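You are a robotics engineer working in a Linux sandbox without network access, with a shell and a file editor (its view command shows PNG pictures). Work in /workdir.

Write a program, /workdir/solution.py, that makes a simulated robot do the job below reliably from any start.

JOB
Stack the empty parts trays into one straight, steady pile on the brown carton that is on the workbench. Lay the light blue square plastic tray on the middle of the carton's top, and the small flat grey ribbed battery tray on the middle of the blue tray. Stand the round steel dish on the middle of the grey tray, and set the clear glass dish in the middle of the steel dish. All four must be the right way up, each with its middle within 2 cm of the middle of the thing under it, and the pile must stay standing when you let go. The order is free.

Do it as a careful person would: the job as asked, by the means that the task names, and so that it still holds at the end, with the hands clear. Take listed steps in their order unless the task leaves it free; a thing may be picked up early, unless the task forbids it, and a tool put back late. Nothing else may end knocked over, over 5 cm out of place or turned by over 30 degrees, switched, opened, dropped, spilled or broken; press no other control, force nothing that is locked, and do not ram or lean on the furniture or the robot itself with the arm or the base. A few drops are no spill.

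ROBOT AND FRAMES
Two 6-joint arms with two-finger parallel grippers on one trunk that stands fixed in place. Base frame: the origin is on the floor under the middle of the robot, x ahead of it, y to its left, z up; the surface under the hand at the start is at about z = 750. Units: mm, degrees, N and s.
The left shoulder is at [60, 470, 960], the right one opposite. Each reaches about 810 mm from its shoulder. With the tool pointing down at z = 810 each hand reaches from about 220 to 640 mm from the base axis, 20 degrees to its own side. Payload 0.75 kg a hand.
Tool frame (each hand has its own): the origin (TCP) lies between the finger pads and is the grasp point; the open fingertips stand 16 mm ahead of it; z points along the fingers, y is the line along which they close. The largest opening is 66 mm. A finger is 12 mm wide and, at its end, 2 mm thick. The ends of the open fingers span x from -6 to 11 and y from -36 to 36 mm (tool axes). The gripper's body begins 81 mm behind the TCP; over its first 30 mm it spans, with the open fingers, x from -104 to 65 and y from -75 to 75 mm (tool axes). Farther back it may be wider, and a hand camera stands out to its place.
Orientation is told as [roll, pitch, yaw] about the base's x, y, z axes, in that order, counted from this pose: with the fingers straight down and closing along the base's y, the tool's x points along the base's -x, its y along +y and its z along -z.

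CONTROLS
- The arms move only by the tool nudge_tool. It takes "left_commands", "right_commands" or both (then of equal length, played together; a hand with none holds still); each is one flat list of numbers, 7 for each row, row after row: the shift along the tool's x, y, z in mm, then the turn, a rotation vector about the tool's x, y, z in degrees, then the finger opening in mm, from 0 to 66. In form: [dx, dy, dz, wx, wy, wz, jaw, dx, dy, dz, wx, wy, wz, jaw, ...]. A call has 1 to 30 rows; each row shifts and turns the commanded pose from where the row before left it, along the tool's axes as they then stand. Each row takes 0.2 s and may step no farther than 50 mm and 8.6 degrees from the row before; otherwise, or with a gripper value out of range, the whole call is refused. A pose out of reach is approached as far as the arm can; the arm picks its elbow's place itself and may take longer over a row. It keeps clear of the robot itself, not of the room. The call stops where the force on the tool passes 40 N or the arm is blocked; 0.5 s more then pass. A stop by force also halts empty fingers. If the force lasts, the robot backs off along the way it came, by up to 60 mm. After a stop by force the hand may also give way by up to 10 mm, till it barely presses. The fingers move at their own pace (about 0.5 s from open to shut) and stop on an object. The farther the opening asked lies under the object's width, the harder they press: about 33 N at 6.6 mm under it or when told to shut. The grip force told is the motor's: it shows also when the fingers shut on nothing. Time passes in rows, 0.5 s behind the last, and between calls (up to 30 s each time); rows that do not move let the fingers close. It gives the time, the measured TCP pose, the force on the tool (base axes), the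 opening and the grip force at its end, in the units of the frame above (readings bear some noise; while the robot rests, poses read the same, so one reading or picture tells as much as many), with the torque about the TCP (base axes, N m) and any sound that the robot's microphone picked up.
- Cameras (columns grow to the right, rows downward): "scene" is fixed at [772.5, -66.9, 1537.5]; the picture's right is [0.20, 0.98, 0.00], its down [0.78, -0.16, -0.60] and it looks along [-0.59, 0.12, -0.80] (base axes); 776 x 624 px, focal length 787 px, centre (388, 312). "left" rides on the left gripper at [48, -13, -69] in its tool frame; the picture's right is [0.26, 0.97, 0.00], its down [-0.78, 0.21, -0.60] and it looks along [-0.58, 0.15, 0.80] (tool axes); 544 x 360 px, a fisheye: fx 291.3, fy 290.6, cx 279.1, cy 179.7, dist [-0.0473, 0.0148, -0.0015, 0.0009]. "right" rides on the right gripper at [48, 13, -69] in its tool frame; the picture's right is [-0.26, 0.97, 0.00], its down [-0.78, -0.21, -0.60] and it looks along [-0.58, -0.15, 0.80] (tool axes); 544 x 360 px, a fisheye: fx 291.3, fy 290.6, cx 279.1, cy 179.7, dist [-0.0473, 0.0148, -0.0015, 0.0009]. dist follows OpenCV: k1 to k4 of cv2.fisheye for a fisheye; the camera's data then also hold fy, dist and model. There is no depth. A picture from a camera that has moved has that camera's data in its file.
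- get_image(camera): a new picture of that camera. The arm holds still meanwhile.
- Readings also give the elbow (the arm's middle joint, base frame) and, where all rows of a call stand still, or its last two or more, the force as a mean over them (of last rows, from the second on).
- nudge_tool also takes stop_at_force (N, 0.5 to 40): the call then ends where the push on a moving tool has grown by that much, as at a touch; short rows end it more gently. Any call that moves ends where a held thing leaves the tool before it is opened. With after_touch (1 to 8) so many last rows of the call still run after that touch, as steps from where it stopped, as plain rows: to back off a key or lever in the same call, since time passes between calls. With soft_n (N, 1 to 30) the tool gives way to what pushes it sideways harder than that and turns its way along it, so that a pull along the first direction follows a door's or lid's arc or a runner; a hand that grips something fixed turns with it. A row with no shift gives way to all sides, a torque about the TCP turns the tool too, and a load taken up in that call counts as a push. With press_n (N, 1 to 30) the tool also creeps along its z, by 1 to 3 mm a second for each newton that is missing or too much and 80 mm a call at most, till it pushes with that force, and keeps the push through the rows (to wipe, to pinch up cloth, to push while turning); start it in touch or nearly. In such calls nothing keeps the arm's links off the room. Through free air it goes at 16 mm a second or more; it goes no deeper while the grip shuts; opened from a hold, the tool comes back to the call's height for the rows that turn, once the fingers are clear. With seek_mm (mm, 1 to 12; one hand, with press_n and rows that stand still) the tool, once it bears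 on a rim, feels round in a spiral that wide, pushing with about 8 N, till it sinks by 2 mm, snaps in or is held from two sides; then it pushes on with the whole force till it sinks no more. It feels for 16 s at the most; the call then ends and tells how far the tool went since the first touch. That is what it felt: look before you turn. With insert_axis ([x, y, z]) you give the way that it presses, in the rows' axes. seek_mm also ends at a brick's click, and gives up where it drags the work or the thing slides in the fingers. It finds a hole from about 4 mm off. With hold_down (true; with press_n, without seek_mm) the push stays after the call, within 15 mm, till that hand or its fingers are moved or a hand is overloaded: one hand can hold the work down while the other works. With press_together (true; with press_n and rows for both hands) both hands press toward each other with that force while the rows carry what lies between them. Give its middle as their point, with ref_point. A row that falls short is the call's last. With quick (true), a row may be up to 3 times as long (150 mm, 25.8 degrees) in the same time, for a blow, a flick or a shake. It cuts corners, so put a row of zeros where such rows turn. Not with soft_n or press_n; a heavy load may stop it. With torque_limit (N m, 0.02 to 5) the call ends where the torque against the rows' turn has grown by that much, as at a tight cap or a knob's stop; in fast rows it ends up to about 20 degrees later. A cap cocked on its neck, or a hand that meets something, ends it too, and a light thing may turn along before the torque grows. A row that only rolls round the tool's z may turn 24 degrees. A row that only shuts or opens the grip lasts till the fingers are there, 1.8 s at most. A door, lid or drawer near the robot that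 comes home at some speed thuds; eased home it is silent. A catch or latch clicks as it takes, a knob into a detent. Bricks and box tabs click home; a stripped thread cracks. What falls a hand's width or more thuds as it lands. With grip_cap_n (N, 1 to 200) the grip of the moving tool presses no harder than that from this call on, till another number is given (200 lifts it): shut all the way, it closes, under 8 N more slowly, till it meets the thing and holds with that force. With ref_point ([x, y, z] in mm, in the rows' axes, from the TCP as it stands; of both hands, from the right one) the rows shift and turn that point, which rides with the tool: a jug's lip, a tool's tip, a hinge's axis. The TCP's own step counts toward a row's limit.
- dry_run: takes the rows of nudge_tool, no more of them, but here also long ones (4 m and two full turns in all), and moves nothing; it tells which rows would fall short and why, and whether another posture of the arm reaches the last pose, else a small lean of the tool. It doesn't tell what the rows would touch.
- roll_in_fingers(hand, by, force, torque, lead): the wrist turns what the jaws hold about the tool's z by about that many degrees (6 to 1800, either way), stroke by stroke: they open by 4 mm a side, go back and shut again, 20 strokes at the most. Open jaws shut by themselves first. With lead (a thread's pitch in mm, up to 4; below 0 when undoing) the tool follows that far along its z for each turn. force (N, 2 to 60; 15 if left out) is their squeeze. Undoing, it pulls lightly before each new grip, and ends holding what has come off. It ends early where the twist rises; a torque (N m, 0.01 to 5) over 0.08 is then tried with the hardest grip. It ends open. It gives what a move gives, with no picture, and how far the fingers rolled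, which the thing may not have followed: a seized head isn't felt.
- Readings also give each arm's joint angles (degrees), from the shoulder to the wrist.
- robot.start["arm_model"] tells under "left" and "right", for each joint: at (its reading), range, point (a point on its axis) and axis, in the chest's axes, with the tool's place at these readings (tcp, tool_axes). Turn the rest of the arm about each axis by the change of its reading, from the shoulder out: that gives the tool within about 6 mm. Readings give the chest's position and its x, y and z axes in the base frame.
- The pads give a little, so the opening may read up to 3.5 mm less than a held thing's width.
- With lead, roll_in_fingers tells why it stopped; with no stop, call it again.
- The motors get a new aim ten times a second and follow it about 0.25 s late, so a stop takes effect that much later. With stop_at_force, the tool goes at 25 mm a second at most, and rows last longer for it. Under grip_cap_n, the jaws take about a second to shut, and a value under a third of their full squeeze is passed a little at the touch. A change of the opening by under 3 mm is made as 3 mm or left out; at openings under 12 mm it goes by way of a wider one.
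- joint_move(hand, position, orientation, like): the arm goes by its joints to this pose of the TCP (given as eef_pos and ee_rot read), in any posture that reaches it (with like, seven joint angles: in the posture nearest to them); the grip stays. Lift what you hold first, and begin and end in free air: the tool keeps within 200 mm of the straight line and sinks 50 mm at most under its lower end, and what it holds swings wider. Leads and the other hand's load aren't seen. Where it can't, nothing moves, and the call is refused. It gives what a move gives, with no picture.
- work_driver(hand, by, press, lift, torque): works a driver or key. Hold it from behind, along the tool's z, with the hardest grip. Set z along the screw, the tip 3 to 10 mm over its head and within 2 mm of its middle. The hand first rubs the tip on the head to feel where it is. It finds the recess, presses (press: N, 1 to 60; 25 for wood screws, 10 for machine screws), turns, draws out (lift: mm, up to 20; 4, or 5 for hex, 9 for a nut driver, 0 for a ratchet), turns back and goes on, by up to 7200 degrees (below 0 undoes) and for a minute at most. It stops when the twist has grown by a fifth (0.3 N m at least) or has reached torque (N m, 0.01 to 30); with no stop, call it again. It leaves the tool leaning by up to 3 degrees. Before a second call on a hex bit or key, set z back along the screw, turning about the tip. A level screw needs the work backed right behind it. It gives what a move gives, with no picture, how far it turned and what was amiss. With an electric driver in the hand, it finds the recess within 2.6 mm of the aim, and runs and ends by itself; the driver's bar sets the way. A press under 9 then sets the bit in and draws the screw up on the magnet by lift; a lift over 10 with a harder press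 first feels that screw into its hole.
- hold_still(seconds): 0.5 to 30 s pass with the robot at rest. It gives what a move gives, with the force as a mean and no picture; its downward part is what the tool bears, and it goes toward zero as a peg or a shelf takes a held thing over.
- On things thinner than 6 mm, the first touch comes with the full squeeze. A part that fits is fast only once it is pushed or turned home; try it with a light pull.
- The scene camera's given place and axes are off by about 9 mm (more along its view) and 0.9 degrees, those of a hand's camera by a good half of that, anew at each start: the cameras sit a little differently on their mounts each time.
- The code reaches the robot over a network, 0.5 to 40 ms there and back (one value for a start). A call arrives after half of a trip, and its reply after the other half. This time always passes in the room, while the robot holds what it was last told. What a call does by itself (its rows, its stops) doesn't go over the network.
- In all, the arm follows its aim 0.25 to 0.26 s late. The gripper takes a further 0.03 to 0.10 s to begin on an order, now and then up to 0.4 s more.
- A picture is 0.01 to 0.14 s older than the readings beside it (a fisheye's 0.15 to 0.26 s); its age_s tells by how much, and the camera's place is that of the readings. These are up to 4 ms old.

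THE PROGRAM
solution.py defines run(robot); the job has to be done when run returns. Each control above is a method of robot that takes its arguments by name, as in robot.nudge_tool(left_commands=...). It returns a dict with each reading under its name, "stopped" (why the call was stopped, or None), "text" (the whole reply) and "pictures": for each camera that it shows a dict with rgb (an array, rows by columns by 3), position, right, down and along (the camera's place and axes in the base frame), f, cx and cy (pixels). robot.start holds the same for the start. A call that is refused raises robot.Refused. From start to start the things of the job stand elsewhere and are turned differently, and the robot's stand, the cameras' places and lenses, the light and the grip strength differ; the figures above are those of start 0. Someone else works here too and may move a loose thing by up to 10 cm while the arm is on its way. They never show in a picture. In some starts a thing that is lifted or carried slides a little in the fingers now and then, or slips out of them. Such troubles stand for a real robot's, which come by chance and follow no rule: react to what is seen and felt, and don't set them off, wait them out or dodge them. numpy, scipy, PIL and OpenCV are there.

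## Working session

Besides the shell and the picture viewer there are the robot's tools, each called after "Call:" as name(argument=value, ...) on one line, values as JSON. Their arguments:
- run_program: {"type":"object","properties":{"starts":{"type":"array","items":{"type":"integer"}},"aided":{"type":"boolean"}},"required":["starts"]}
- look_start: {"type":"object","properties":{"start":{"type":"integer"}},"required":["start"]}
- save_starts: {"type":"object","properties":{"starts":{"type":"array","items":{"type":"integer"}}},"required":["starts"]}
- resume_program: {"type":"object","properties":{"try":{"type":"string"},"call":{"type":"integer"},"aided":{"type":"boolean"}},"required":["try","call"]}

Start 0 reads:
t: 0.0
left_eef_pos: [402.7, 185.4, 977.4]
left_ee_rot: [0.3, 0.4, -0.1]
left_ft_force: [0.6, 0.3, 0.7]
left_moment: [0.03, 0.03, 0.0]
left_width: 66.1
left_finger_force: 0.1
left_joint angles: [39.7, 18.4, 0.0, 80.9, 0.1, 81.3, 39.6]
left_elbow: [177.0, 372.8, 1226.1]
right_eef_pos: [393.2, -141.3, 978.2]
right_ee_rot: [-0.6, 0.5, 0.1]
right_ft_force: [0.3, -0.5, -0.6]
right_moment: [0.01, 0.01, 0.04]
right_width: 66.1
right_finger_force: 0.1
right_joint angles: [44.6, 23.2, 0.0, 73.4, 0.0, 84.2, 44.5]
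right_elbow: [183.1, -349.0, 1212.0]
chest position: [0.0, -0.0, 960.0]
chest axes: [[1.0, -0.0004, 0.0], [0.0004, 1.0, 0.0], [0.0, 0.0, 1.0]]
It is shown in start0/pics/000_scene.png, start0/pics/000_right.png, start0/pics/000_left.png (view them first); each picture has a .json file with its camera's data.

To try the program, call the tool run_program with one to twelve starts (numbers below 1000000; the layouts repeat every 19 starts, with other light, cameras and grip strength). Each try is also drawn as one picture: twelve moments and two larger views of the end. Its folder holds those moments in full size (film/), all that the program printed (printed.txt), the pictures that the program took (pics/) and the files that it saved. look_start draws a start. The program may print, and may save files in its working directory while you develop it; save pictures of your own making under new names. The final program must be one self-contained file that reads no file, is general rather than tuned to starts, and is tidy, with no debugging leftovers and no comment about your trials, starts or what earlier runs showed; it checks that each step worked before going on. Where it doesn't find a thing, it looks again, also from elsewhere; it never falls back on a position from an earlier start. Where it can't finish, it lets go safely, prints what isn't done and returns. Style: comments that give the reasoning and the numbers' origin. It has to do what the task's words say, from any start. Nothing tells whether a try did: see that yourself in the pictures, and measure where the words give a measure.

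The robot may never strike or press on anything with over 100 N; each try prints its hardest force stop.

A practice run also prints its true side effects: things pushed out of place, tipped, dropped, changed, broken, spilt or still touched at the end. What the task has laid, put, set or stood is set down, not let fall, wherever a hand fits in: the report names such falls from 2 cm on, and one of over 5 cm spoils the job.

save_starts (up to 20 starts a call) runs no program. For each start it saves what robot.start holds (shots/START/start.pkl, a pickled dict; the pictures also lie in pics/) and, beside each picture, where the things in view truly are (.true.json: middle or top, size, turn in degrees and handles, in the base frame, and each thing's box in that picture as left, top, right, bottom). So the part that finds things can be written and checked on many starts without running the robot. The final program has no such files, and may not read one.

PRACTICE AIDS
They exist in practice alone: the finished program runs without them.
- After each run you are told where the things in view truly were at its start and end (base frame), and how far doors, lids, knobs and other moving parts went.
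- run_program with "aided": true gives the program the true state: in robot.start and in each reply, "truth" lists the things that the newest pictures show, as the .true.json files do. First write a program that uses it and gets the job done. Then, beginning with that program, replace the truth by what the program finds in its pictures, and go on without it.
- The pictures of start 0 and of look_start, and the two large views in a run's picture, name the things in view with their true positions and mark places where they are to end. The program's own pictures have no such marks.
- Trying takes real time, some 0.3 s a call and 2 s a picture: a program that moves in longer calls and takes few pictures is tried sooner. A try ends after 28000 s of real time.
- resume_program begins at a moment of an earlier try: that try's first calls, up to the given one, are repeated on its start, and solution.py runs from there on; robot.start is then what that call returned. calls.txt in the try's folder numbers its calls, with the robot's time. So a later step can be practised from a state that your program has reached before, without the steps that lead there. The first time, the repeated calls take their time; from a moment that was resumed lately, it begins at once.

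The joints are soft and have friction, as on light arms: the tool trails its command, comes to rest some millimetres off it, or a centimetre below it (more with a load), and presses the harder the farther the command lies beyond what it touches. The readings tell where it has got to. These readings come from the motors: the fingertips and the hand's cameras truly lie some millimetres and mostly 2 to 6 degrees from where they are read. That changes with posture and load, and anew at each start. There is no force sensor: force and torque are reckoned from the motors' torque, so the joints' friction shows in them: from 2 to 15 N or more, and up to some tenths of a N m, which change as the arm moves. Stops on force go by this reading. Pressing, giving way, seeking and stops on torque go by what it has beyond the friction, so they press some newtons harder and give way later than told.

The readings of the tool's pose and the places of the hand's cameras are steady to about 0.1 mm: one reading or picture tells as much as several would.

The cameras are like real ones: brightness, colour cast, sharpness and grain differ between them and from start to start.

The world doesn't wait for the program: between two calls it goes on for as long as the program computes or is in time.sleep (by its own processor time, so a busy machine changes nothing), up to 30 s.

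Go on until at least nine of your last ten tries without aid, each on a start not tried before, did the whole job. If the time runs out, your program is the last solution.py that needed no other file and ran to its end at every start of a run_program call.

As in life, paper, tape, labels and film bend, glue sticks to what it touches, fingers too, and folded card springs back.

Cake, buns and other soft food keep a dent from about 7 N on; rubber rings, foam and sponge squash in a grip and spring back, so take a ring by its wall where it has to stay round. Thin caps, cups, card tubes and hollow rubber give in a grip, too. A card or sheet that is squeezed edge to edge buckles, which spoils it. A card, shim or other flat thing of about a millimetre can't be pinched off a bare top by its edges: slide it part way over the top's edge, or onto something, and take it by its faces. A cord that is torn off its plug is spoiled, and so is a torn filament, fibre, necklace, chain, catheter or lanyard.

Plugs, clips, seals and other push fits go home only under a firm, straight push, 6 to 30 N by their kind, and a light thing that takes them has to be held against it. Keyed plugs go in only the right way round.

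```bash
cd /workdir; ls -laR . | head -50; cat start0/pics/*.json; nproc; free -g; python3 -c "import cv2, scipy, numpy; print(cv2.__version__, scipy.__version__, numpy.__version__)"; pip list 2>/dev/null
```

```text
.:
total 16
drwxr-xr-x  4 agent agent 4096 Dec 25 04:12 .
drwxr-xr-x 22 root  root  4096 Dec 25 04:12 ..
drwxr-xr-x  2 agent agent 4096 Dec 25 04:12 pics
drwxr-xr-x  3 agent agent 4096 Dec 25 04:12 start0

./pics:
total 8
drwxr-xr-x 2 agent agent 4096 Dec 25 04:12 .
drwxr-xr-x 4 agent agent 4096 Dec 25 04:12 ..

./start0:
total 12
drwxr-xr-x 3 agent agent 4096 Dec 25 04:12 .
drwxr-xr-x 4 agent agent 4096 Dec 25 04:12 ..
drwxr-xr-x 2 agent agent 4096 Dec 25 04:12 pics

./start0/pics:
total 1276
drwxr-xr-x 2 agent agent   4096 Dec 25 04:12 .
drwxr-xr-x 3 agent agent   4096 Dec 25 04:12 ..
-rw-r--r-- 1 agent agent    271 Jan  1  1970 000_left.json
-rw-r--r-- 1 agent agent 290405 Jan  1  1970 000_left.png
-rw-r--r-- 1 agent agent    273 Jan  1  1970 000_right.json
-rw-r--r-- 1 agent agent 321029 Jan  1  1970 000_right.png
-rw-r--r-- 1 agent agent    195 Jan  1  1970 000_scene.json
-rw-r--r-- 1 agent agent 668875 Jan  1  1970 000_scene.png
{"position": [355.7, 172.1, 1046.8], "right": [-0.2545, 0.967, 0.0077], "down": [0.7797, 0.2005, 0.5932], "along": [0.5721, 0.1569, -0.8051], "f": 291.3, "cx": 279.1, "cy": 179.7, "fy": 290.6, "dist": [-0.0473, 0.0148, -0.0015, 0.0009], "model": "fisheye", "age_s": 0.18}{"position": [346.9, -128.6, 1048.3], "right": [0.255, 0.9669, -0.011], "down": [0.7803, -0.199, 0.5929], "along": [0.5711, -0.1598, -0.8052], "f": 291.3, "cx": 279.1, "cy": 179.7, "fy": 290.6, "dist": [-0.0473, 0.0148, -0.0015, 0.0009], "model": "fisheye", "age_s": 0.229}{"position": [772.5, -66.9, 1537.5], "right": [0.1951, 0.9808, 0.0], "down": [0.7817, -0.1555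, -0.6039], "along": [-0.5923, 0.1178, -0.7971], "f": 787.3, "cx": 388.0, "cy": 312.0, "age_s": 0.088}2
               total        used        free      shared  buff/cache   available
Mem:               3           0           3           0           0           3
Swap:              0           0           0
4.12.0 1.16.1 2.3.5
```

View /workdir/start0/pics/000_scene.png

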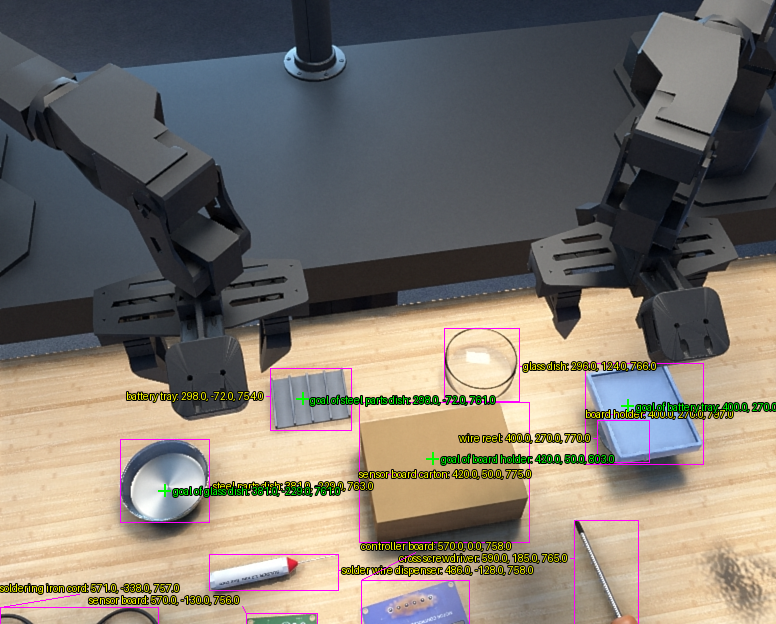

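View /workdir/start0/pics/000_left.png

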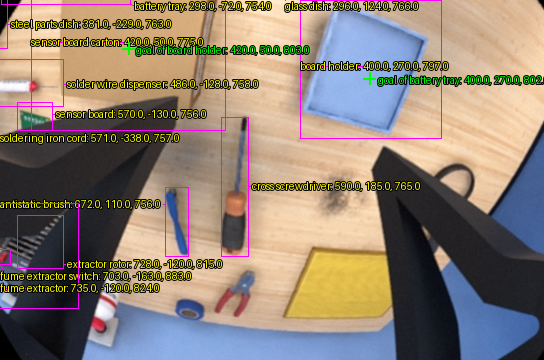

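View /workdir/start0/pics/000_right.png

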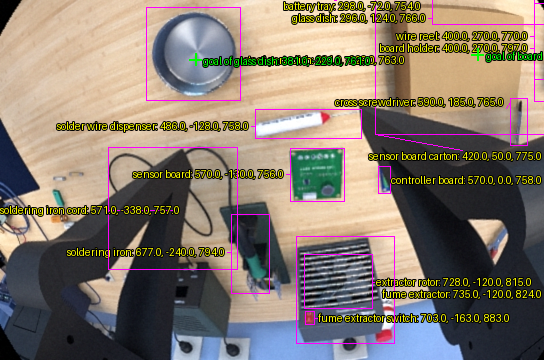

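Call:
save_starts(starts=[0,1,2,3,4,5,6,7,8,9,10,11,12,13,14,15,16,17,18])

```text
shots/0: start.pkl, pics/000_scene.true.json, pics/000_right.true.json, pics/000_left.true.json
shots/1: start.pkl, pics/000_scene.true.json, pics/000_right.true.json, pics/000_left.true.json
shots/2: start.pkl, pics/000_scene.true.json, pics/000_right.true.json, pics/000_left.true.json
shots/3: start.pkl, pics/000_scene.true.json, pics/000_right.true.json, pics/000_left.true.json
shots/4: start.pkl, pics/000_scene.true.json, pics/000_right.true.json, pics/000_left.true.json
shots/5: start.pkl, pics/000_scene.true.json, pics/000_right.true.json, pics/000_left.true.json
shots/6: start.pkl, pics/000_scene.true.json, pics/000_right.true.json, pics/000_left.true.json
shots/7: start.pkl, pics/000_scene.true.json, pics/000_right.true.json, pics/000_left.true.json
shots/8: start.pkl, pics/000_scene.true.json, pics/000_right.true.json, pics/000_left.true.json
shots/9: start.pkl, pics/000_scene.true.json, pics/000_right.true.json, pics/000_left.true.json
shots/10: start.pkl, pics/000_scene.true.json, pics/000_right.true.json, pics/000_left.true.json
shots/11: start.pkl, pics/000_scene.true.json, pics/000_right.true.json, pics/000_left.true.json
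shots/12: start.pkl, pics/000_scene.true.json, pics/000_right.true.json, pics/000_left.true.json
shots/13: start.pkl, pics/000_scene.true.json, pics/000_right.true.json, pics/000_left.true.json
shots/14: start.pkl, pics/000_scene.true.json, pics/000_right.true.json, pics/000_left.true.json
shots/15: start.pkl, pics/000_scene.true.json, pics/000_right.true.json, pics/000_left.true.json
shots/16: start.pkl, pics/000_scene.true.json, pics/000_right.true.json, pics/000_left.true.json
shots/17: start.pkl, pics/000_scene.true.json, pics/000_right.true.json, pics/000_left.true.json
shots/18: start.pkl, pics/000_scene.true.json, pics/000_right.true.json, pics/000_left.true.json
```

```bash
cd /workdir; ls shots/0/pics; python3 -c "
import json,pickle
for c in ['scene','left','right']:
    d=json.load(open(f'shots/0/pics/000_{c}.true.json'))
    print(c)
    for t in (d if isinstance(d,list) else d.items()): print(t)
s=pickle.load(open('shots/0/start.pkl','rb'))
for k,v in s.items():
    if k!='pictures': print(k,v)
for k,v in s['pictures'].items(): print(k,{a:(b if a!='rgb' else b.shape) for a,b in v.items()})
"
```

```text
000_left.json
000_left.png
000_left.true.json
000_right.json
000_right.png
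000_right.true.json
000_scene.json
000_scene.png
000_scene.true.json
scene
('time_s', 0.0)
('things', [{'name': 'board holder', 'centre': [400.0, 270.0, 797.0], 'size': [104.0, 90.0, 14.0], 'yaw': 180.0, 'tilt': 0, 'foot_top_z': [790.0, 804.0], 'box': [585, 363, 703, 464]}, {'name': 'sensor board carton', 'centre': [420.0, 50.0, 775.0], 'size': [110.0, 150.0, 50.0], 'yaw': 180.0, 'tilt': 0, 'foot_top_z': [750.0, 800.0], 'box': [359, 402, 529, 542]}, {'name': 'battery tray', 'centre': [298.0, -72.0, 754.0], 'size': [64.0, 84.0, 8.0], 'yaw': 180.0, 'tilt': 0, 'foot_top_z': [750.0, 758.0], 'box': [270, 368, 351, 430]}, {'name': 'steel parts dish', 'centre': [381.0, -229.0, 763.0], 'size': [90.0, 88.0, 25.0], 'yaw': 95.0, 'tilt': 0, 'foot_top_z': [750.0, 775.0], 'box': [120, 439, 209, 522]}, {'name': 'glass dish', 'centre': [296.0, 124.0, 766.0], 'size': [84.0, 82.0, 32.0], 'yaw': 165.0, 'tilt': 0, 'foot_top_z': [750.0, 782.0], 'box': [444, 328, 519, 401]}, {'name': 'wire reel', 'centre': [400.0, 270.0, 770.0], 'size': [72.0, 70.0, 40.0], 'yaw': 180.0, 'tilt': 0, 'foot_top_z': [750.0, 790.0], 'box': [597, 420, 649, 462]}, {'name': 'solder wire dispenser', 'centre': [486.0, -128.0, 758.0], 'size': [16.0, 16.0, 125.0], 'yaw': 2.0, 'tilt': 90, 'foot_top_z': [747.0, 769.0], 'box': [209, 554, 338, 590]}, {'name': 'sensor board', 'centre': [570.0, -130.0, 756.0], 'size': [66.0, 80.0, 13.0], 'yaw': -96.0, 'tilt': 0, 'foot_top_z': [750.0, 763.0], 'box': [246, 613, 317, 624]}, {'name': 'cross screwdriver', 'centre': [590.0, 185.0, 765.0], 'size': [204.0, 34.0, 31.0], 'yaw': -175.0, 'tilt': 0, 'foot_top_z': [750.0, 781.0], 'handles': [[646.0, 190.0, 765.0]], 'box': [574, 520, 638, 624]}, {'name': 'controller board', 'centre': [570.0, 0.0, 758.0], 'size': [94.0, 80.0, 17.0], 'yaw': -83.0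, 'tilt': 0, 'foot_top_z': [750.0, 767.0], 'box': [361, 580, 469, 624]}, {'name': 'fume extractor switch', 'centre': [703.0, -163.0, 883.0], 'handles': [[699.0, -163.0, 888.0]], 'moves': 'turns', 'axis': [0.0, 1.0, 0.0], 'pivot': [704.0, -163.0, 883.0], 'now': -12.0, 'shut_open': [-12.0, 12.0]}, {'name': 'soldering iron', 'centre': [677.0, -240.0, 794.0], 'size': [24.0, 24.0, 195.0], 'yaw': -90.0, 'tilt': 90, 'foot_top_z': [782.0, 807.0]}, {'name': 'soldering iron cord', 'centre': [571.0, -338.0, 757.0], 'corners': [[519.0, -434.0, 752.0], [706.0, -360.0, 775.0], [579.0, -240.0, 794.0], [499.0, -266.0, 753.0]], 'top_z': 795.0, 'box': [0, 607, 158, 624]}, {'name': 'antistatic brush', 'centre': [672.0, 110.0, 756.0], 'size': [142.0, 15.0, 20.0], 'yaw': -172.0, 'tilt': 7, 'foot_top_z': [738.0, 773.0]}, {'name': 'extractor rotor', 'centre': [728.0, -120.0, 815.0], 'moves': 'turns', 'axis': [-1.0, 0.0, 0.0], 'pivot': [705.0, -120.0, 815.0], 'now': 0.0, 'shut_open': [0.0, 360.0]}, {'name': 'fume extractor', 'centre': [735.0, -120.0, 824.0], 'size': [116.0, 148.0, 60.0], 'yaw': -90.0, 'tilt': 90, 'foot_top_z': [750.0, 898.0]}])
left
('time_s', 0.0)
('things', [{'name': 'board holder', 'centre': [400.0, 270.0, 797.0], 'size': [104.0, 90.0, 14.0], 'yaw': 180.0, 'tilt': 0, 'foot_top_z': [790.0, 804.0], 'box': [300, 0, 441, 138]}, {'name': 'sensor board carton', 'centre': [420.0, 50.0, 775.0], 'size': [110.0, 150.0, 50.0], 'yaw': 180.0, 'tilt': 0, 'foot_top_z': [750.0, 800.0], 'box': [31, -49, 225, 130]}, {'name': 'battery tray', 'centre': [298.0, -72.0, 754.0], 'size': [64.0, 84.0, 8.0], 'yaw': 180.0, 'tilt': 0, 'foot_top_z': [750.0, 758.0], 'box': [1, -114, 130, 4]}, {'name': 'steel parts dish', 'centre': [381.0, -229.0, 763.0], 'size': [90.0, 88.0, 25.0], 'yaw': 95.0, 'tilt': 0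, 'foot_top_z': [750.0, 775.0], 'box': [-20, -5, 7, 48]}, {'name': 'glass dish', 'centre': [296.0, 124.0, 766.0], 'size': [84.0, 82.0, 32.0], 'yaw': 165.0, 'tilt': 0, 'foot_top_z': [750.0, 782.0], 'box': [166, -117, 281, -24]}, {'name': 'wire reel', 'centre': [400.0, 270.0, 770.0], 'size': [72.0, 70.0, 40.0], 'yaw': 180.0, 'tilt': 0, 'foot_top_z': [750.0, 790.0]}, {'name': 'solder wire dispenser', 'centre': [486.0, -128.0, 758.0], 'size': [16.0, 16.0, 125.0], 'yaw': 2.0, 'tilt': 90, 'foot_top_z': [747.0, 769.0], 'box': [-6, 59, 63, 106]}, {'name': 'sensor board', 'centre': [570.0, -130.0, 756.0], 'size': [66.0, 80.0, 13.0], 'yaw': -96.0, 'tilt': 0, 'foot_top_z': [750.0, 763.0], 'box': [17, 102, 52, 130]}, {'name': 'cross screwdriver', 'centre': [590.0, 185.0, 765.0], 'size': [204.0, 34.0, 31.0], 'yaw': -175.0, 'tilt': 0, 'foot_top_z': [750.0, 781.0], 'handles': [[646.0, 190.0, 765.0]], 'box': [221, 117, 248, 256]}, {'name': 'controller board', 'centre': [570.0, 0.0, 758.0], 'size': [94.0, 80.0, 17.0], 'yaw': -83.0, 'tilt': 0, 'foot_top_z': [750.0, 767.0]}, {'name': 'fume extractor switch', 'centre': [703.0, -163.0, 883.0], 'handles': [[699.0, -163.0, 888.0]], 'moves': 'turns', 'axis': [0.0, 1.0, 0.0], 'pivot': [704.0, -163.0, 883.0], 'now': -12.0, 'shut_open': [-12.0, 12.0], 'box': [-3, 249, 10, 264]}, {'name': 'soldering iron', 'centre': [677.0, -240.0, 794.0], 'size': [24.0, 24.0, 195.0], 'yaw': -90.0, 'tilt': 90, 'foot_top_z': [782.0, 807.0]}, {'name': 'soldering iron cord', 'centre': [571.0, -338.0, 757.0], 'corners': [[519.0, -434.0, 752.0], [706.0, -360.0, 775.0], [579.0, -240.0, 794.0], [499.0, -266.0, 753.0]], 'top_z': 795.0, 'box': [-38, 81, -7, 145]}, {'name': 'antistatic brush', 'centre': [672.0, 110.0, 756.0], 'size': [142.0, 15.0, 20.0], 'yaw': -172.0, 'tilt':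 7, 'foot_top_z': [738.0, 773.0], 'box': [165, 187, 188, 256]}, {'name': 'extractor rotor', 'centre': [728.0, -120.0, 815.0], 'moves': 'turns', 'axis': [-1.0, 0.0, 0.0], 'pivot': [705.0, -120.0, 815.0], 'now': 0.0, 'shut_open': [0.0, 360.0], 'box': [17, 215, 63, 268]}, {'name': 'fume extractor', 'centre': [735.0, -120.0, 824.0], 'size': [116.0, 148.0, 60.0], 'yaw': -90.0, 'tilt': 90, 'foot_top_z': [750.0, 898.0], 'box': [-12, 203, 78, 308]}])
right
('time_s', 0.0)
('things', [{'name': 'board holder', 'centre': [400.0, 270.0, 797.0], 'size': [104.0, 90.0, 14.0], 'yaw': 180.0, 'tilt': 0, 'foot_top_z': [790.0, 804.0], 'box': [534, -4, 591, 101]}, {'name': 'sensor board carton', 'centre': [420.0, 50.0, 775.0], 'size': [110.0, 150.0, 50.0], 'yaw': 180.0, 'tilt': 0, 'foot_top_z': [750.0, 800.0], 'box': [375, -29, 549, 134]}, {'name': 'battery tray', 'centre': [298.0, -72.0, 754.0], 'size': [64.0, 84.0, 8.0], 'yaw': 180.0, 'tilt': 0, 'foot_top_z': [750.0, 758.0], 'box': [283, -91, 390, -10]}, {'name': 'steel parts dish', 'centre': [381.0, -229.0, 763.0], 'size': [90.0, 88.0, 25.0], 'yaw': 95.0, 'tilt': 0, 'foot_top_z': [750.0, 775.0], 'box': [146, 7, 240, 100]}, {'name': 'glass dish', 'centre': [296.0, 124.0, 766.0], 'size': [84.0, 82.0, 32.0], 'yaw': 165.0, 'tilt': 0, 'foot_top_z': [750.0, 782.0], 'box': [432, -112, 566, 24]}, {'name': 'wire reel', 'centre': [400.0, 270.0, 770.0], 'size': [72.0, 70.0, 40.0], 'yaw': 180.0, 'tilt': 0, 'foot_top_z': [750.0, 790.0], 'box': [534, 3, 583, 79]}, {'name': 'solder wire dispenser', 'centre': [486.0, -128.0, 758.0], 'size': [16.0, 16.0, 125.0], 'yaw': 2.0, 'tilt': 90, 'foot_top_z': [747.0, 769.0], 'box': [255, 109, 361, 138]}, {'name': 'sensor board', 'centre': [570.0, -130.0, 756.0], 'size': [66.0, 80.0, 13.0], 'yaw': -96.0, 'tilt': 0,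 'foot_top_z': [750.0, 763.0], 'box': [290, 148, 344, 201]}, {'name': 'cross screwdriver', 'centre': [590.0, 185.0, 765.0], 'size': [204.0, 34.0, 31.0], 'yaw': -175.0, 'tilt': 0, 'foot_top_z': [750.0, 781.0], 'handles': [[646.0, 190.0, 765.0]], 'box': [510, 98, 527, 145]}, {'name': 'controller board', 'centre': [570.0, 0.0, 758.0], 'size': [94.0, 80.0, 17.0], 'yaw': -83.0, 'tilt': 0, 'foot_top_z': [750.0, 767.0], 'box': [378, 166, 390, 193]}, {'name': 'fume extractor switch', 'centre': [703.0, -163.0, 883.0], 'handles': [[699.0, -163.0, 888.0]], 'moves': 'turns', 'axis': [0.0, 1.0, 0.0], 'pivot': [704.0, -163.0, 883.0], 'now': -12.0, 'shut_open': [-12.0, 12.0], 'box': [305, 311, 314, 324]}, {'name': 'soldering iron', 'centre': [677.0, -240.0, 794.0], 'size': [24.0, 24.0, 195.0], 'yaw': -90.0, 'tilt': 90, 'foot_top_z': [782.0, 807.0], 'box': [231, 214, 269, 293]}, {'name': 'soldering iron cord', 'centre': [571.0, -338.0, 757.0], 'corners': [[519.0, -434.0, 752.0], [706.0, -360.0, 775.0], [579.0, -240.0, 794.0], [499.0, -266.0, 753.0]], 'top_z': 795.0, 'box': [108, 147, 237, 269]}, {'name': 'antistatic brush', 'centre': [672.0, 110.0, 756.0], 'size': [142.0, 15.0, 20.0], 'yaw': -172.0, 'tilt': 7, 'foot_top_z': [738.0, 773.0]}, {'name': 'extractor rotor', 'centre': [728.0, -120.0, 815.0], 'moves': 'turns', 'axis': [-1.0, 0.0, 0.0], 'pivot': [705.0, -120.0, 815.0], 'now': 0.0, 'shut_open': [0.0, 360.0], 'box': [304, 254, 372, 308]}, {'name': 'fume extractor', 'centre': [735.0, -120.0, 824.0], 'size': [116.0, 148.0, 60.0], 'yaw': -90.0, 'tilt': 90, 'foot_top_z': [750.0, 898.0], 'box': [296, 236, 394, 343]}])
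stopped None
text t: 0.0
left_eef_pos: [402.7, 185.4, 977.4]
left_ee_rot: [0.3, 0.4, -0.1]
left_ft_force: [0.6, 0.3, 0.7]
left_moment: [0.03, 0.03, 0.0]
left_width: 66.1
left_finger_force: 0.1
left_joint angles: [39.7, 18.4, 0.0, 80.9, 0.1, 81.3, 39.6]
left_elbow: [177.0, 372.8, 1226.1]
right_eef_pos: [393.2, -141.3, 978.2]
right_ee_rot: [-0.6, 0.5, 0.1]
right_ft_force: [0.3, -0.5, -0.6]
right_moment: [0.01, 0.01, 0.04]
right_width: 66.1
right_finger_force: 0.1
right_joint angles: [44.6, 23.2, 0.0, 73.4, 0.0, 84.2, 44.5]
right_elbow: [183.1, -349.0, 1212.0]
chest position: [0.0, -0.0, 960.0]
chest axes: [[1.0, -0.0004, 0.0], [0.0004, 1.0, 0.0], [0.0, 0.0, 1.0]]
t 0.0
left_eef_pos [402.7, 185.4, 977.4]
left_ee_rot [0.3, 0.4, -0.1]
left_ft_force [0.6, 0.3, 0.7]
left_moment [0.03, 0.03, 0.0]
left_width 66.1
left_finger_force 0.1
left_joint angles [39.7, 18.4, 0.0, 80.9, 0.1, 81.3, 39.6]
left_elbow [177.0, 372.8, 1226.1]
right_eef_pos [393.2, -141.3, 978.2]
right_ee_rot [-0.6, 0.5, 0.1]
right_ft_force [0.3, -0.5, -0.6]
right_moment [0.01, 0.01, 0.04]
right_width 66.1
right_finger_force 0.1
right_joint angles [44.6, 23.2, 0.0, 73.4, 0.0, 84.2, 44.5]
right_elbow [183.1, -349.0, 1212.0]
chest position [0.0, -0.0, 960.0]
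chest axes [[1.0, -0.0004, 0.0], [0.0004, 1.0, 0.0], [0.0, 0.0, 1.0]]
arm_model {'left': {'at': [39.69, 18.4, 0.0, 80.93, 0.06, 81.26, 39.6], 'range': [[-175.0, 175.0], [-104.0, 70.0], [0.0, 0.0], [2.0, 178.0], [-175.0, 175.0], [-105.0, 126.0], [-175.0, 175.0]], 'point': [[60.0, 470.0, -48.0], [60.0, 470.0, 0.0], [60.0, 470.0, 0.0], [176.4, 373.4, 265.9], [328.2, 247.4, 233.4], [404.2, 184.4, 217.2], [403.3, 185.0, 112.5]], 'axis': [[0.0, 0.0, -1.0], [0.6386, 0.7695, 0.0], [0.0, 0.0, 0.0], [0.6386, 0.7695, 0.0], [-0.7593, 0.6302, 0.1621], [0.6385, 0.7696, -0.001], [0.0085, -0.0058, 0.9999]], 'slides': [False, False, False, False, False, False, False], 'tcp': [402.5, 185.5, 17.5], 'tool_axes': [[-1.0, 0.0006, 0.0077], [0.0007, 1.0, 0.0058], [-0.0077, 0.0058, -1.0]]}, 'right': {'at': [44.63, 23.2, 0.0, 73.38, -0.02, 84.21, 44.48], 'range': [[-175.0, 175.0], [-104.0, 70.0], [0.0, 0.0], [2.0, 178.0], [-175.0, 175.0], [-105.0, 126.0], [-175.0, 175.0]], 'point': [[60.0, -470.0, -48.0], [60.0, -470.0, 0.0], [60.0, -470.0, 0.0], [183.0, -348.5, 252.3], [324.4, -208.9, 229.4], [395.1, -139.1, 217.9], [394.1, -140.2, 113.2]], 'axis': [[0.0, 0.0, 1.0], [-0.7026, 0.7116, 0.0], [0.0, 0.0, 0.0], [-0.7026, 0.7116, 0.0], [0.7069, 0.6979, -0.1146], [-0.7026, 0.7116, -0.0003], [-0.0096, -0.0099, -0.9999]], 'slides': [False, False, False, False, False, False, False], 'tcp': [393.3, -141.1, 18.2], 'tool_axes': [[-1.0, -0.0018, 0.0088], [-0.0019, 0.9999, -0.0099], [-0.0088, -0.0099, -0.9999]]}}
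scene {'position': array([ 772.5,  -66.9, 1537.5]), 'right': array([0.1951, 0.9808, 0.    ]), 'down': array([ 0.7817, -0.1555, -0.6039]), 'along': array([-0.5923,  0.1178, -0.7971]), 'f': 787.3, 'cx': 388.0, 'cy': 312.0, 'age_s': 0.088, 'rgb': (624, 776, 3)}
right {'position': array([ 346.9, -128.6, 1048.3]), 'right': array([ 0.255 ,  0.9669, -0.011 ]), 'down': array([ 0.7803, -0.199 ,  0.5929]), 'along': array([ 0.5711, -0.1598, -0.8052]), 'f': 291.3, 'cx': 279.1, 'cy': 179.7, 'fy': 290.6, 'dist': array([-0.0473,  0.0148, -0.0015,  0.0009]), 'model': 'fisheye', 'age_s': 0.229, 'rgb': (360, 544, 3)}
left {'position': array([ 355.7,  172.1, 1046.8]), 'right': array([-0.2545,  0.967 ,  0.0077]), 'down': array([0.7797, 0.2005, 0.5932]), 'along': array([ 0.5721,  0.1569, -0.8051]), 'f': 291.3, 'cx': 279.1, 'cy': 179.7, 'fy': 290.6, 'dist': array([-0.0473,  0.0148, -0.0015,  0.0009]), 'model': 'fisheye', 'age_s': 0.18, 'rgb': (360, 544, 3)}
```

```bash
cd /workdir; python3 -c "
import json,pickle
N=['board holder','wire reel','sensor board carton','battery tray','steel parts dish','glass dish']
for s in range(19):
    d=json.load(open(f'shots/{s}/pics/000_scene.true.json'))['things']
    S=pickle.load(open(f'shots/{s}/start.pkl','rb'))
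    print(s,S['left_eef_pos'],S['right_eef_pos'],S['pictures']['scene']['position'],S['pictures']['scene']['f'],S['chest position'], S['chest axes'][0])
    for n in N:
        for t in d:
            if t['name']==n: print('   ',n,t['centre'],t['size'],t['yaw'],t['tilt'],t['foot_top_z'])
    print('    others', [t['name'] for t in d if t['name'] not in N])
" | cut -c1-260
python3 -c "
import cv2,numpy as np
ims=[cv2.imread(f'shots/{s}/pics/000_scene.png') for s in range(19)]
print([i.shape for i in ims])
for k in range(0,19,4):
    g=ims[k:k+4]
    while len(g)<4: g.append(np.zeros_like(ims[0]))
    cv2.imwrite(f'pics/m{k//4}.png',np.vstack([np.hstack(g[:2]),np.hstack(g[2:])]))
"
```

```text
0 [402.7, 185.4, 977.4] [393.2, -141.3, 978.2] [ 772.5  -66.9 1537.5] 787.3 [0.0, -0.0, 960.0] [1.0, -0.0004, 0.0]
    board holder [400.0, 270.0, 797.0] [104.0, 90.0, 14.0] 180.0 0 [790.0, 804.0]
    wire reel [400.0, 270.0, 770.0] [72.0, 70.0, 40.0] 180.0 0 [750.0, 790.0]
    sensor board carton [420.0, 50.0, 775.0] [110.0, 150.0, 50.0] 180.0 0 [750.0, 800.0]
    battery tray [298.0, -72.0, 754.0] [64.0, 84.0, 8.0] 180.0 0 [750.0, 758.0]
    steel parts dish [381.0, -229.0, 763.0] [90.0, 88.0, 25.0] 95.0 0 [750.0, 775.0]
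    glass dish [296.0, 124.0, 766.0] [84.0, 82.0, 32.0] 165.0 0 [750.0, 782.0]
    others ['solder wire dispenser', 'sensor board', 'cross screwdriver', 'controller board', 'fume extractor switch', 'soldering iron', 'soldering iron cord', 'antistatic brush', 'extractor rotor', 'fume extractor']
1 [343.6, 238.8, 982.1] [331.3, -124.9, 1032.6] [ 757.6 -205.9 1519.3] 745.6 [0.1, -0.1, 959.9] [1.0, -0.0004, 0.0]
    board holder [400.0, 320.0, 797.0] [104.0, 90.0, 14.0] 180.0 0 [790.0, 804.0]
    wire reel [400.0, 320.0, 770.0] [72.0, 70.0, 40.0] 180.0 0 [750.0, 790.0]
    sensor board carton [435.0, 67.0, 775.0] [110.0, 150.0, 50.0] 92.0 0 [750.0, 800.0]
    battery tray [287.0, -80.0, 754.0] [64.0, 84.0, 8.0] 180.0 0 [750.0, 758.0]
    steel parts dish [431.0, -207.0, 763.0] [90.0, 88.0, 25.0] 91.0 0 [750.0, 775.0]
    glass dish [260.0, 85.0, 766.0] [84.0, 82.0, 32.0] 139.0 0 [750.0, 782.0]
    others ['solder wire dispenser', 'cross screwdriver', 'controller board', 'sensor board', 'antistatic brush', 'soldering iron cord', 'fume extractor switch', 'soldering iron', 'magnifying glass']
2 [332.5, 707.5, 963.6] [379.6, -175.1, 992.3] [ 669.9 -460.6 1437.1] 681.3 [-0.0, 0.1, 960.1] [1.0, -0.0004, 0.0]
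    board holder [500.0, 220.0, 797.0] [104.0, 90.0, 14.0] 180.0 0 [790.0, 804.0]
    sensor board carton [520.0, 0.0, 775.0] [110.0, 150.0, 50.0] 180.0 0 [750.0, 800.0]
    battery tray [501.0, -142.0, 754.0] [64.0, 84.0, 8.0] 180.0 0 [750.0, 758.0]
    steel parts dish [332.0, -191.0, 763.0] [90.0, 88.0, 25.0] -171.0 0 [750.0, 775.0]
    glass dish [394.0, -8.0, 766.0] [84.0, 82.0, 32.0] 38.0 0 [750.0, 782.0]
    others ['solder wire dispenser', 'sensor board', 'controller board', 'soldering iron cord', 'fume extractor switch', 'soldering iron']
3 [430.0, 232.2, 953.6] [337.8, -105.0, 1015.7] [1065.5  611.4 1670.8] 857.2 [0.1, 0.0, 960.0] [1.0, 0.0, 0.0]
    board holder [550.0, 270.0, 797.0] [104.0, 90.0, 14.0] -180.0 0 [790.0, 804.0]
    wire reel [550.0, 270.0, 770.0] [72.0, 70.0, 40.0] 180.0 0 [750.0, 790.0]
    sensor board carton [523.0, 53.0, 775.0] [110.0, 150.0, 50.0] 139.0 0 [750.0, 800.0]
    battery tray [527.0, -216.0, 754.0] [64.0, 84.0, 8.0] -180.0 0 [750.0, 758.0]
    steel parts dish [407.0, -294.0, 763.0] [90.0, 88.0, 25.0] -4.0 0 [750.0, 775.0]
    glass dish [403.0, 245.0, 766.0] [84.0, 82.0, 32.0] -119.0 0 [750.0, 782.0]
    others ['cross screwdriver', 'solder wire dispenser', 'magnifying glass', 'controller board', 'antistatic brush']
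4 [315.2, 316.3, 1052.5] [285.6, -45.6, 932.2] [ 672.4  519.1 1500.8] 582.7 [-0.1, 0.1, 960.0] [1.0, -0.0004, 0.0]
    board holder [400.0, 370.0, 797.0] [104.0, 90.0, 14.0] 180.0 0 [790.0, 804.0]
    wire reel [400.0, 370.0, 770.0] [72.0, 70.0, 40.0] 180.0 0 [750.0, 790.0]
    sensor board carton [370.0, 130.0, 775.0] [110.0, 150.0, 50.0] -102.0 0 [750.0, 800.0]
    battery tray [269.0, -7.0, 754.0] [64.0, 84.0, 8.0] 180.0 0 [750.0, 758.0]
    steel parts dish [251.0, -191.0, 763.0] [90.0, 88.0, 25.0] -163.0 0 [750.0, 775.0]
    glass dish [306.0, 264.0, 766.0] [84.0, 82.0, 32.0] -14.0 0 [750.0, 782.0]
    others ['solder wire dispenser', 'sensor board', 'controller board', 'soldering iron cord', 'soldering iron', 'cross screwdriver', 'fume extractor switch', 'cartridge fuse']
5 [342.9, 89.7, 1035.0] [377.4, -232.0, 964.2] [ 833.5 -590.5 1395.8] 783.6 [0.1, 0.1, 960.0] [1.0, 0.0, 0.0]
    board holder [500.0, 220.0, 797.0] [104.0, 90.0, 14.0] -180.0 0 [790.0, 804.0]
    wire reel [500.0, 220.0, 770.0] [72.0, 70.0, 40.0] 180.0 0 [750.0, 790.0]
    sensor board carton [510.0, 65.0, 775.0] [110.0, 150.0, 50.0] 5.0 0 [750.0, 800.0]
    battery tray [526.0, -162.0, 754.0] [64.0, 84.0, 8.0] -180.0 0 [750.0, 758.0]
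    steel parts dish [439.0, -372.0, 763.0] [90.0, 88.0, 25.0] -169.0 0 [750.0, 775.0]
    glass dish [330.0, 103.0, 766.0] [84.0, 82.0, 32.0] -79.0 0 [750.0, 782.0]
    others ['solder wire dispenser', 'sensor board', 'soldering iron cord', 'controller board', 'soldering iron', 'fume extractor switch']
6 [412.6, 240.5, 1018.8] [402.5, -111.4, 952.3] [ 767.  -478.8 1468.2] 700.0 [-0.0, -0.1, 959.8] [1.0, -0.0004, 0.0]
    board holder [500.0, 320.0, 797.0] [104.0, 90.0, 14.0] 180.0 0 [790.0, 804.0]
    wire reel [500.0, 320.0, 770.0] [72.0, 70.0, 40.0] 180.0 0 [750.0, 790.0]
    sensor board carton [416.0, 77.0, 775.0] [110.0, 150.0, 50.0] -131.0 0 [750.0, 800.0]
    battery tray [514.0, -69.0, 754.0] [64.0, 84.0, 8.0] 180.0 0 [750.0, 758.0]
    steel parts dish [424.0, -283.0, 763.0] [90.0, 88.0, 25.0] -79.0 0 [750.0, 775.0]
    glass dish [378.0, 317.0, 766.0] [84.0, 82.0, 32.0] -110.0 0 [750.0, 782.0]
    others ['solder wire dispenser', 'sensor board', 'controller board', 'soldering iron cord', 'cross screwdriver', 'soldering iron', 'fume extractor switch', 'cartridge fuse', 'antistatic brush', 'extractor rotor']
7 [378.9, 250.9, 1018.5] [349.6, -53.2, 997.5] [ 798.3 -379.4 1335.1] 765.9 [0.1, 0.1, 960.2] [1.0, 0.0, 0.0]
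    board holder [450.0, 320.0, 797.0] [104.0, 90.0, 14.0] -180.0 0 [790.0, 804.0]
    wire reel [450.0, 320.0, 770.0] [72.0, 70.0, 40.0] 180.0 0 [750.0, 790.0]
    sensor board carton [424.0, 33.0, 775.0] [110.0, 150.0, 50.0] 2.0 0 [750.0, 800.0]
    battery tray [477.0, -158.0, 754.0] [64.0, 84.0, 8.0] -180.0 0 [750.0, 758.0]
    steel parts dish [301.0, -91.0, 763.0] [90.0, 88.0, 25.0] -86.0 0 [750.0, 775.0]
    glass dish [323.0, 282.0, 766.0] [84.0, 82.0, 32.0] -69.0 0 [750.0, 782.0]
    others ['solder wire dispenser', 'sensor board', 'cross screwdriver', 'controller board', 'fume extractor switch', 'antistatic brush', 'soldering iron cord', 'soldering iron', 'magnifying glass']
8 [407.7, 312.4, 1058.3] [288.9, -12.4, 931.5] [ 795.2   -6.5 1538. ] 843.4 [-0.1, -0.1, 960.0] [1.0, -0.0004, 0.0]
    board holder [450.0, 370.0, 797.0] [104.0, 90.0, 14.0] 180.0 0 [790.0, 804.0]
    wire reel [450.0, 370.0, 770.0] [72.0, 70.0, 40.0] 180.0 0 [750.0, 790.0]
    sensor board carton [456.0, 128.0, 775.0] [110.0, 150.0, 50.0] -74.0 0 [750.0, 800.0]
    battery tray [471.0, -127.0, 754.0] [64.0, 84.0, 8.0] 180.0 0 [750.0, 758.0]
    steel parts dish [285.0, -42.0, 763.0] [90.0, 88.0, 25.0] 119.0 0 [750.0, 775.0]
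    glass dish [297.0, 282.0, 766.0] [84.0, 82.0, 32.0] 79.0 0 [750.0, 782.0]
    others ['solder wire dispenser', 'sensor board', 'cross screwdriver', 'controller board', 'soldering iron cord', 'antistatic brush', 'magnifying glass']
9 [373.6, 188.8, 1019.7] [281.7, -67.2, 952.5] [ 839.9 -247.9 1566.8] 661.1 [-0.0, 0.1, 960.0] [1.0, -0.0004, 0.0]
    board holder [500.0, 320.0, 797.0] [104.0, 90.0, 14.0] 180.0 0 [790.0, 804.0]
    wire reel [500.0, 320.0, 770.0] [72.0, 70.0, 40.0] 180.0 0 [750.0, 790.0]
    sensor board carton [420.0, 152.0, 775.0] [110.0, 150.0, 50.0] 95.0 0 [750.0, 800.0]
    battery tray [366.0, -44.0, 754.0] [64.0, 84.0, 8.0] 180.0 0 [750.0, 758.0]
    steel parts dish [454.0, -284.0, 763.0] [90.0, 88.0, 25.0] 76.0 0 [750.0, 775.0]
    glass dish [371.0, 310.0, 766.0] [84.0, 82.0, 32.0] 154.0 0 [750.0, 782.0]
    others ['solder wire dispenser', 'cross screwdriver', 'controller board', 'sensor board']
10 [326.6, 137.3, 995.4] [326.4, -137.2, 1040.3] [ 804.2 -119.9 1600. ] 677.2 [-0.1, -0.0, 960.0] [1.0, -0.0004, 0.0]
    board holder [450.0, 270.0, 797.0] [104.0, 90.0, 14.0] 180.0 0 [790.0, 804.0]
    wire reel [450.0, 270.0, 770.0] [72.0, 70.0, 40.0] 180.0 0 [750.0, 790.0]
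    sensor board carton [457.0, 86.0, 775.0] [110.0, 150.0, 50.0] -10.0 0 [750.0, 800.0]
    battery tray [367.0, -72.0, 754.0] [64.0, 84.0, 8.0] 180.0 0 [750.0, 758.0]
    steel parts dish [361.0, -351.0, 763.0] [90.0, 88.0, 25.0] -173.0 0 [750.0, 775.0]
    glass dish [289.0, 277.0, 766.0] [84.0, 82.0, 32.0] -24.0 0 [750.0, 782.0]
    others ['solder wire dispenser', 'cross screwdriver', 'controller board', 'sensor board']
11 [315.4, 161.5, 1054.7] [391.1, -145.5, 966.7] [ 732.2  -95.8 1580.9] 751.0 [0.1, -0.1, 959.8] [1.0, -0.0004, 0.0]
    board holder [400.0, 270.0, 797.0] [104.0, 90.0, 14.0] 180.0 0 [790.0, 804.0]
    wire reel [400.0, 270.0, 770.0] [72.0, 70.0, 40.0] 180.0 0 [750.0, 790.0]
    sensor board carton [297.0, 49.0, 775.0] [110.0, 150.0, 50.0] -85.0 0 [750.0, 800.0]
    battery tray [409.0, -235.0, 754.0] [64.0, 84.0, 8.0] 180.0 0 [750.0, 758.0]
    steel parts dish [305.0, -267.0, 763.0] [90.0, 88.0, 25.0] -76.0 0 [750.0, 775.0]
    glass dish [283.0, 185.0, 766.0] [84.0, 82.0, 32.0] -99.0 0 [750.0, 782.0]
    others ['solder wire dispenser', 'sensor board', 'controller board', 'fume extractor switch', 'soldering iron', 'soldering iron cord', 'extractor rotor', 'fume extractor', 'soldering iron stand', 'cross screwdriver']
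12 [324.9, 141.1, 1026.4] [387.2, -156.6, 975.9] [-164.8  368.5 1522.8] 779.9 [0.2, 0.1, 959.9] [1.0, -0.0004, 0.0]
    board holder [400.0, 270.0, 797.0] [104.0, 90.0, 14.0] 180.0 0 [790.0, 804.0]
    wire reel [400.0, 270.0, 770.0] [72.0, 70.0, 40.0] 180.0 0 [750.0, 790.0]
    sensor board carton [332.0, 79.0, 775.0] [110.0, 150.0, 50.0] -89.0 0 [750.0, 800.0]
    battery tray [283.0, -163.0, 754.0] [64.0, 84.0, 8.0] 180.0 0 [750.0, 758.0]
    steel parts dish [333.0, -339.0, 763.0] [90.0, 88.0, 25.0] -108.0 0 [750.0, 775.0]
    glass dish [286.0, 246.0, 766.0] [84.0, 82.0, 32.0] -4.0 0 [750.0, 782.0]
    others ['solder wire dispenser', 'sensor board', 'fume extractor switch', 'controller board', 'soldering iron cord', 'soldering iron', 'extractor rotor', 'fume extractor', 'cross screwdriver', 'soldering iron stand']
13 [321.0, 149.5, 1010.2] [370.2, -195.3, 1002.9] [ 700.5 -912.5 1569.1] 857.2 [0.3, 0.3, 959.9] [1.0, -0.0004, 0.0]
    board holder [500.0, 220.0, 797.0] [104.0, 90.0, 14.0] 180.0 0 [790.0, 804.0]
    wire reel [500.0, 220.0, 770.0] [72.0, 70.0, 40.0] 180.0 0 [750.0, 790.0]
    sensor board carton [467.0, 5.0, 775.0] [110.0, 150.0, 50.0] -165.0 0 [750.0, 800.0]
    battery tray [455.0, -153.0, 754.0] [64.0, 84.0, 8.0] 180.0 0 [750.0, 758.0]
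    steel parts dish [342.0, -262.0, 763.0] [90.0, 88.0, 25.0] 90.0 0 [750.0, 775.0]
    glass dish [321.0, 139.0, 766.0] [84.0, 82.0, 32.0] 36.0 0 [750.0, 782.0]
    others ['solder wire dispenser', 'sensor board', 'controller board', 'soldering iron cord']
14 [377.7, 179.5, 993.1] [317.5, -157.3, 1049.9] [ 898.9 -512.5 1321.1] 786.8 [-0.0, -0.0, 960.1] [1.0, -0.0004, 0.0]
    board holder [450.0, 270.0, 797.0] [104.0, 90.0, 14.0] 180.0 0 [790.0, 804.0]
    wire reel [450.0, 270.0, 770.0] [72.0, 70.0, 40.0] 180.0 0 [750.0, 790.0]
    sensor board carton [436.0, 83.0, 775.0] [110.0, 150.0, 50.0] 176.0 0 [750.0, 800.0]
    battery tray [361.0, -81.0, 754.0] [64.0, 84.0, 8.0] 180.0 0 [750.0, 758.0]
    steel parts dish [459.0, -323.0, 763.0] [90.0, 88.0, 25.0] 33.0 0 [750.0, 775.0]
    glass dish [301.0, 45.0, 766.0] [84.0, 82.0, 32.0] 87.0 0 [750.0, 782.0]
    others ['cross screwdriver', 'solder wire dispenser', 'controller board', 'antistatic brush', 'sensor board', 'magnifying glass']
15 [384.8, 162.5, 963.5] [334.2, -114.9, 1016.7] [ 851.  -131.6 1558.9] 714.5 [0.1, -0.0, 960.0] [1.0, -0.0004, 0.0]
    board holder [450.0, 270.0, 797.0] [104.0, 90.0, 14.0] 180.0 0 [790.0, 804.0]
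    wire reel [450.0, 270.0, 770.0] [72.0, 70.0, 40.0] 180.0 0 [750.0, 790.0]
    sensor board carton [459.0, 101.0, 775.0] [110.0, 150.0, 50.0] 4.0 0 [750.0, 800.0]
    battery tray [437.0, -40.0, 754.0] [64.0, 84.0, 8.0] 180.0 0 [750.0, 758.0]
    steel parts dish [458.0, -314.0, 763.0] [90.0, 88.0, 25.0] -177.0 0 [750.0, 775.0]
    glass dish [307.0, 183.0, 766.0] [84.0, 82.0, 32.0] -128.0 0 [750.0, 782.0]
    others ['solder wire dispenser', 'cross screwdriver', 'controller board', 'sensor board', 'antistatic brush', 'fume extractor switch', 'soldering iron cord', 'magnifying glass']
16 [384.3, 165.2, 973.4] [389.5, -152.6, 970.0] [ 947.7 -773.5 1555.7] 857.2 [-0.2, 0.0, 959.9] [1.0, -0.0004, 0.0]
    board holder [450.0, 270.0, 797.0] [104.0, 90.0, 14.0] 180.0 0 [790.0, 804.0]
    wire reel [450.0, 270.0, 770.0] [72.0, 70.0, 40.0] 180.0 0 [750.0, 790.0]
    sensor board carton [446.0, 24.0, 775.0] [110.0, 150.0, 50.0] 105.0 0 [750.0, 800.0]
    battery tray [446.0, -147.0, 754.0] [64.0, 84.0, 8.0] 180.0 0 [750.0, 758.0]
    steel parts dish [417.0, -275.0, 763.0] [90.0, 88.0, 25.0] 124.0 0 [750.0, 775.0]
    glass dish [293.0, 109.0, 766.0] [84.0, 82.0, 32.0] -81.0 0 [750.0, 782.0]
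    others ['solder wire dispenser', 'sensor board', 'cross screwdriver', 'controller board', 'soldering iron cord', 'fume extractor switch', 'soldering iron', 'antistatic brush', 'extractor rotor', 'fume extractor']
17 [419.6, 250.5, 990.6] [339.6, -100.8, 1035.6] [ 828.8  505.9 1309.7] 726.6 [0.1, 0.1, 959.9] [1.0, -0.0004, 0.0]
    board holder [450.0, 270.0, 797.0] [104.0, 90.0, 14.0] 180.0 0 [790.0, 804.0]
    wire reel [450.0, 270.0, 770.0] [72.0, 70.0, 40.0] 180.0 0 [750.0, 790.0]
    sensor board carton [486.0, 39.0, 775.0] [110.0, 150.0, 50.0] 89.0 0 [750.0, 800.0]
    battery tray [399.0, -99.0, 754.0] [64.0, 84.0, 8.0] 180.0 0 [750.0, 758.0]
    steel parts dish [328.0, -250.0, 763.0] [90.0, 88.0, 25.0] 170.0 0 [750.0, 775.0]
    glass dish [371.0, 163.0, 766.0] [84.0, 82.0, 32.0] -160.0 0 [750.0, 782.0]
    others ['cross screwdriver', 'solder wire dispenser', 'magnifying glass', 'controller board', 'antistatic brush', 'sensor board', 'fume extractor switch']
18 [316.6, 159.8, 1058.3] [390.2, -149.9, 977.4] [ 826.3  442.7 1480.5] 633.0 [0.1, 0.1, 960.0] [1.0, -0.0004, 0.0]
    board holder [500.0, 320.0, 797.0] [104.0, 90.0, 14.0] 180.0 0 [790.0, 804.0]
    wire reel [500.0, 320.0, 770.0] [72.0, 70.0, 40.0] 180.0 0 [750.0, 790.0]
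    sensor board carton [444.0, 76.0, 775.0] [110.0, 150.0, 50.0] 89.0 0 [750.0, 800.0]
    battery tray [412.0, -94.0, 754.0] [64.0, 84.0, 8.0] 180.0 0 [750.0, 758.0]
    steel parts dish [448.0, -278.0, 763.0] [90.0, 88.0, 25.0] -87.0 0 [750.0, 775.0]
    glass dish [374.0, 256.0, 766.0] [84.0, 82.0, 32.0] -60.0 0 [750.0, 782.0]
    others ['solder wire dispenser', 'sensor board', 'soldering iron cord', 'controller board', 'soldering iron', 'fume extractor switch', 'cartridge fuse']
[(624, 776, 3), (624, 776, 3), (624, 776, 3), (624, 776, 3), (624, 776, 3), (624, 776, 3), (624, 776, 3), (624, 776, 3), (624, 776, 3), (624, 776, 3), (624, 776, 3), (624, 776, 3), (624, 776, 3), (624, 776, 3), (624, 776, 3), (624, 776, 3), (624, 776, 3), (624, 776, 3), (624, 776, 3)]
```

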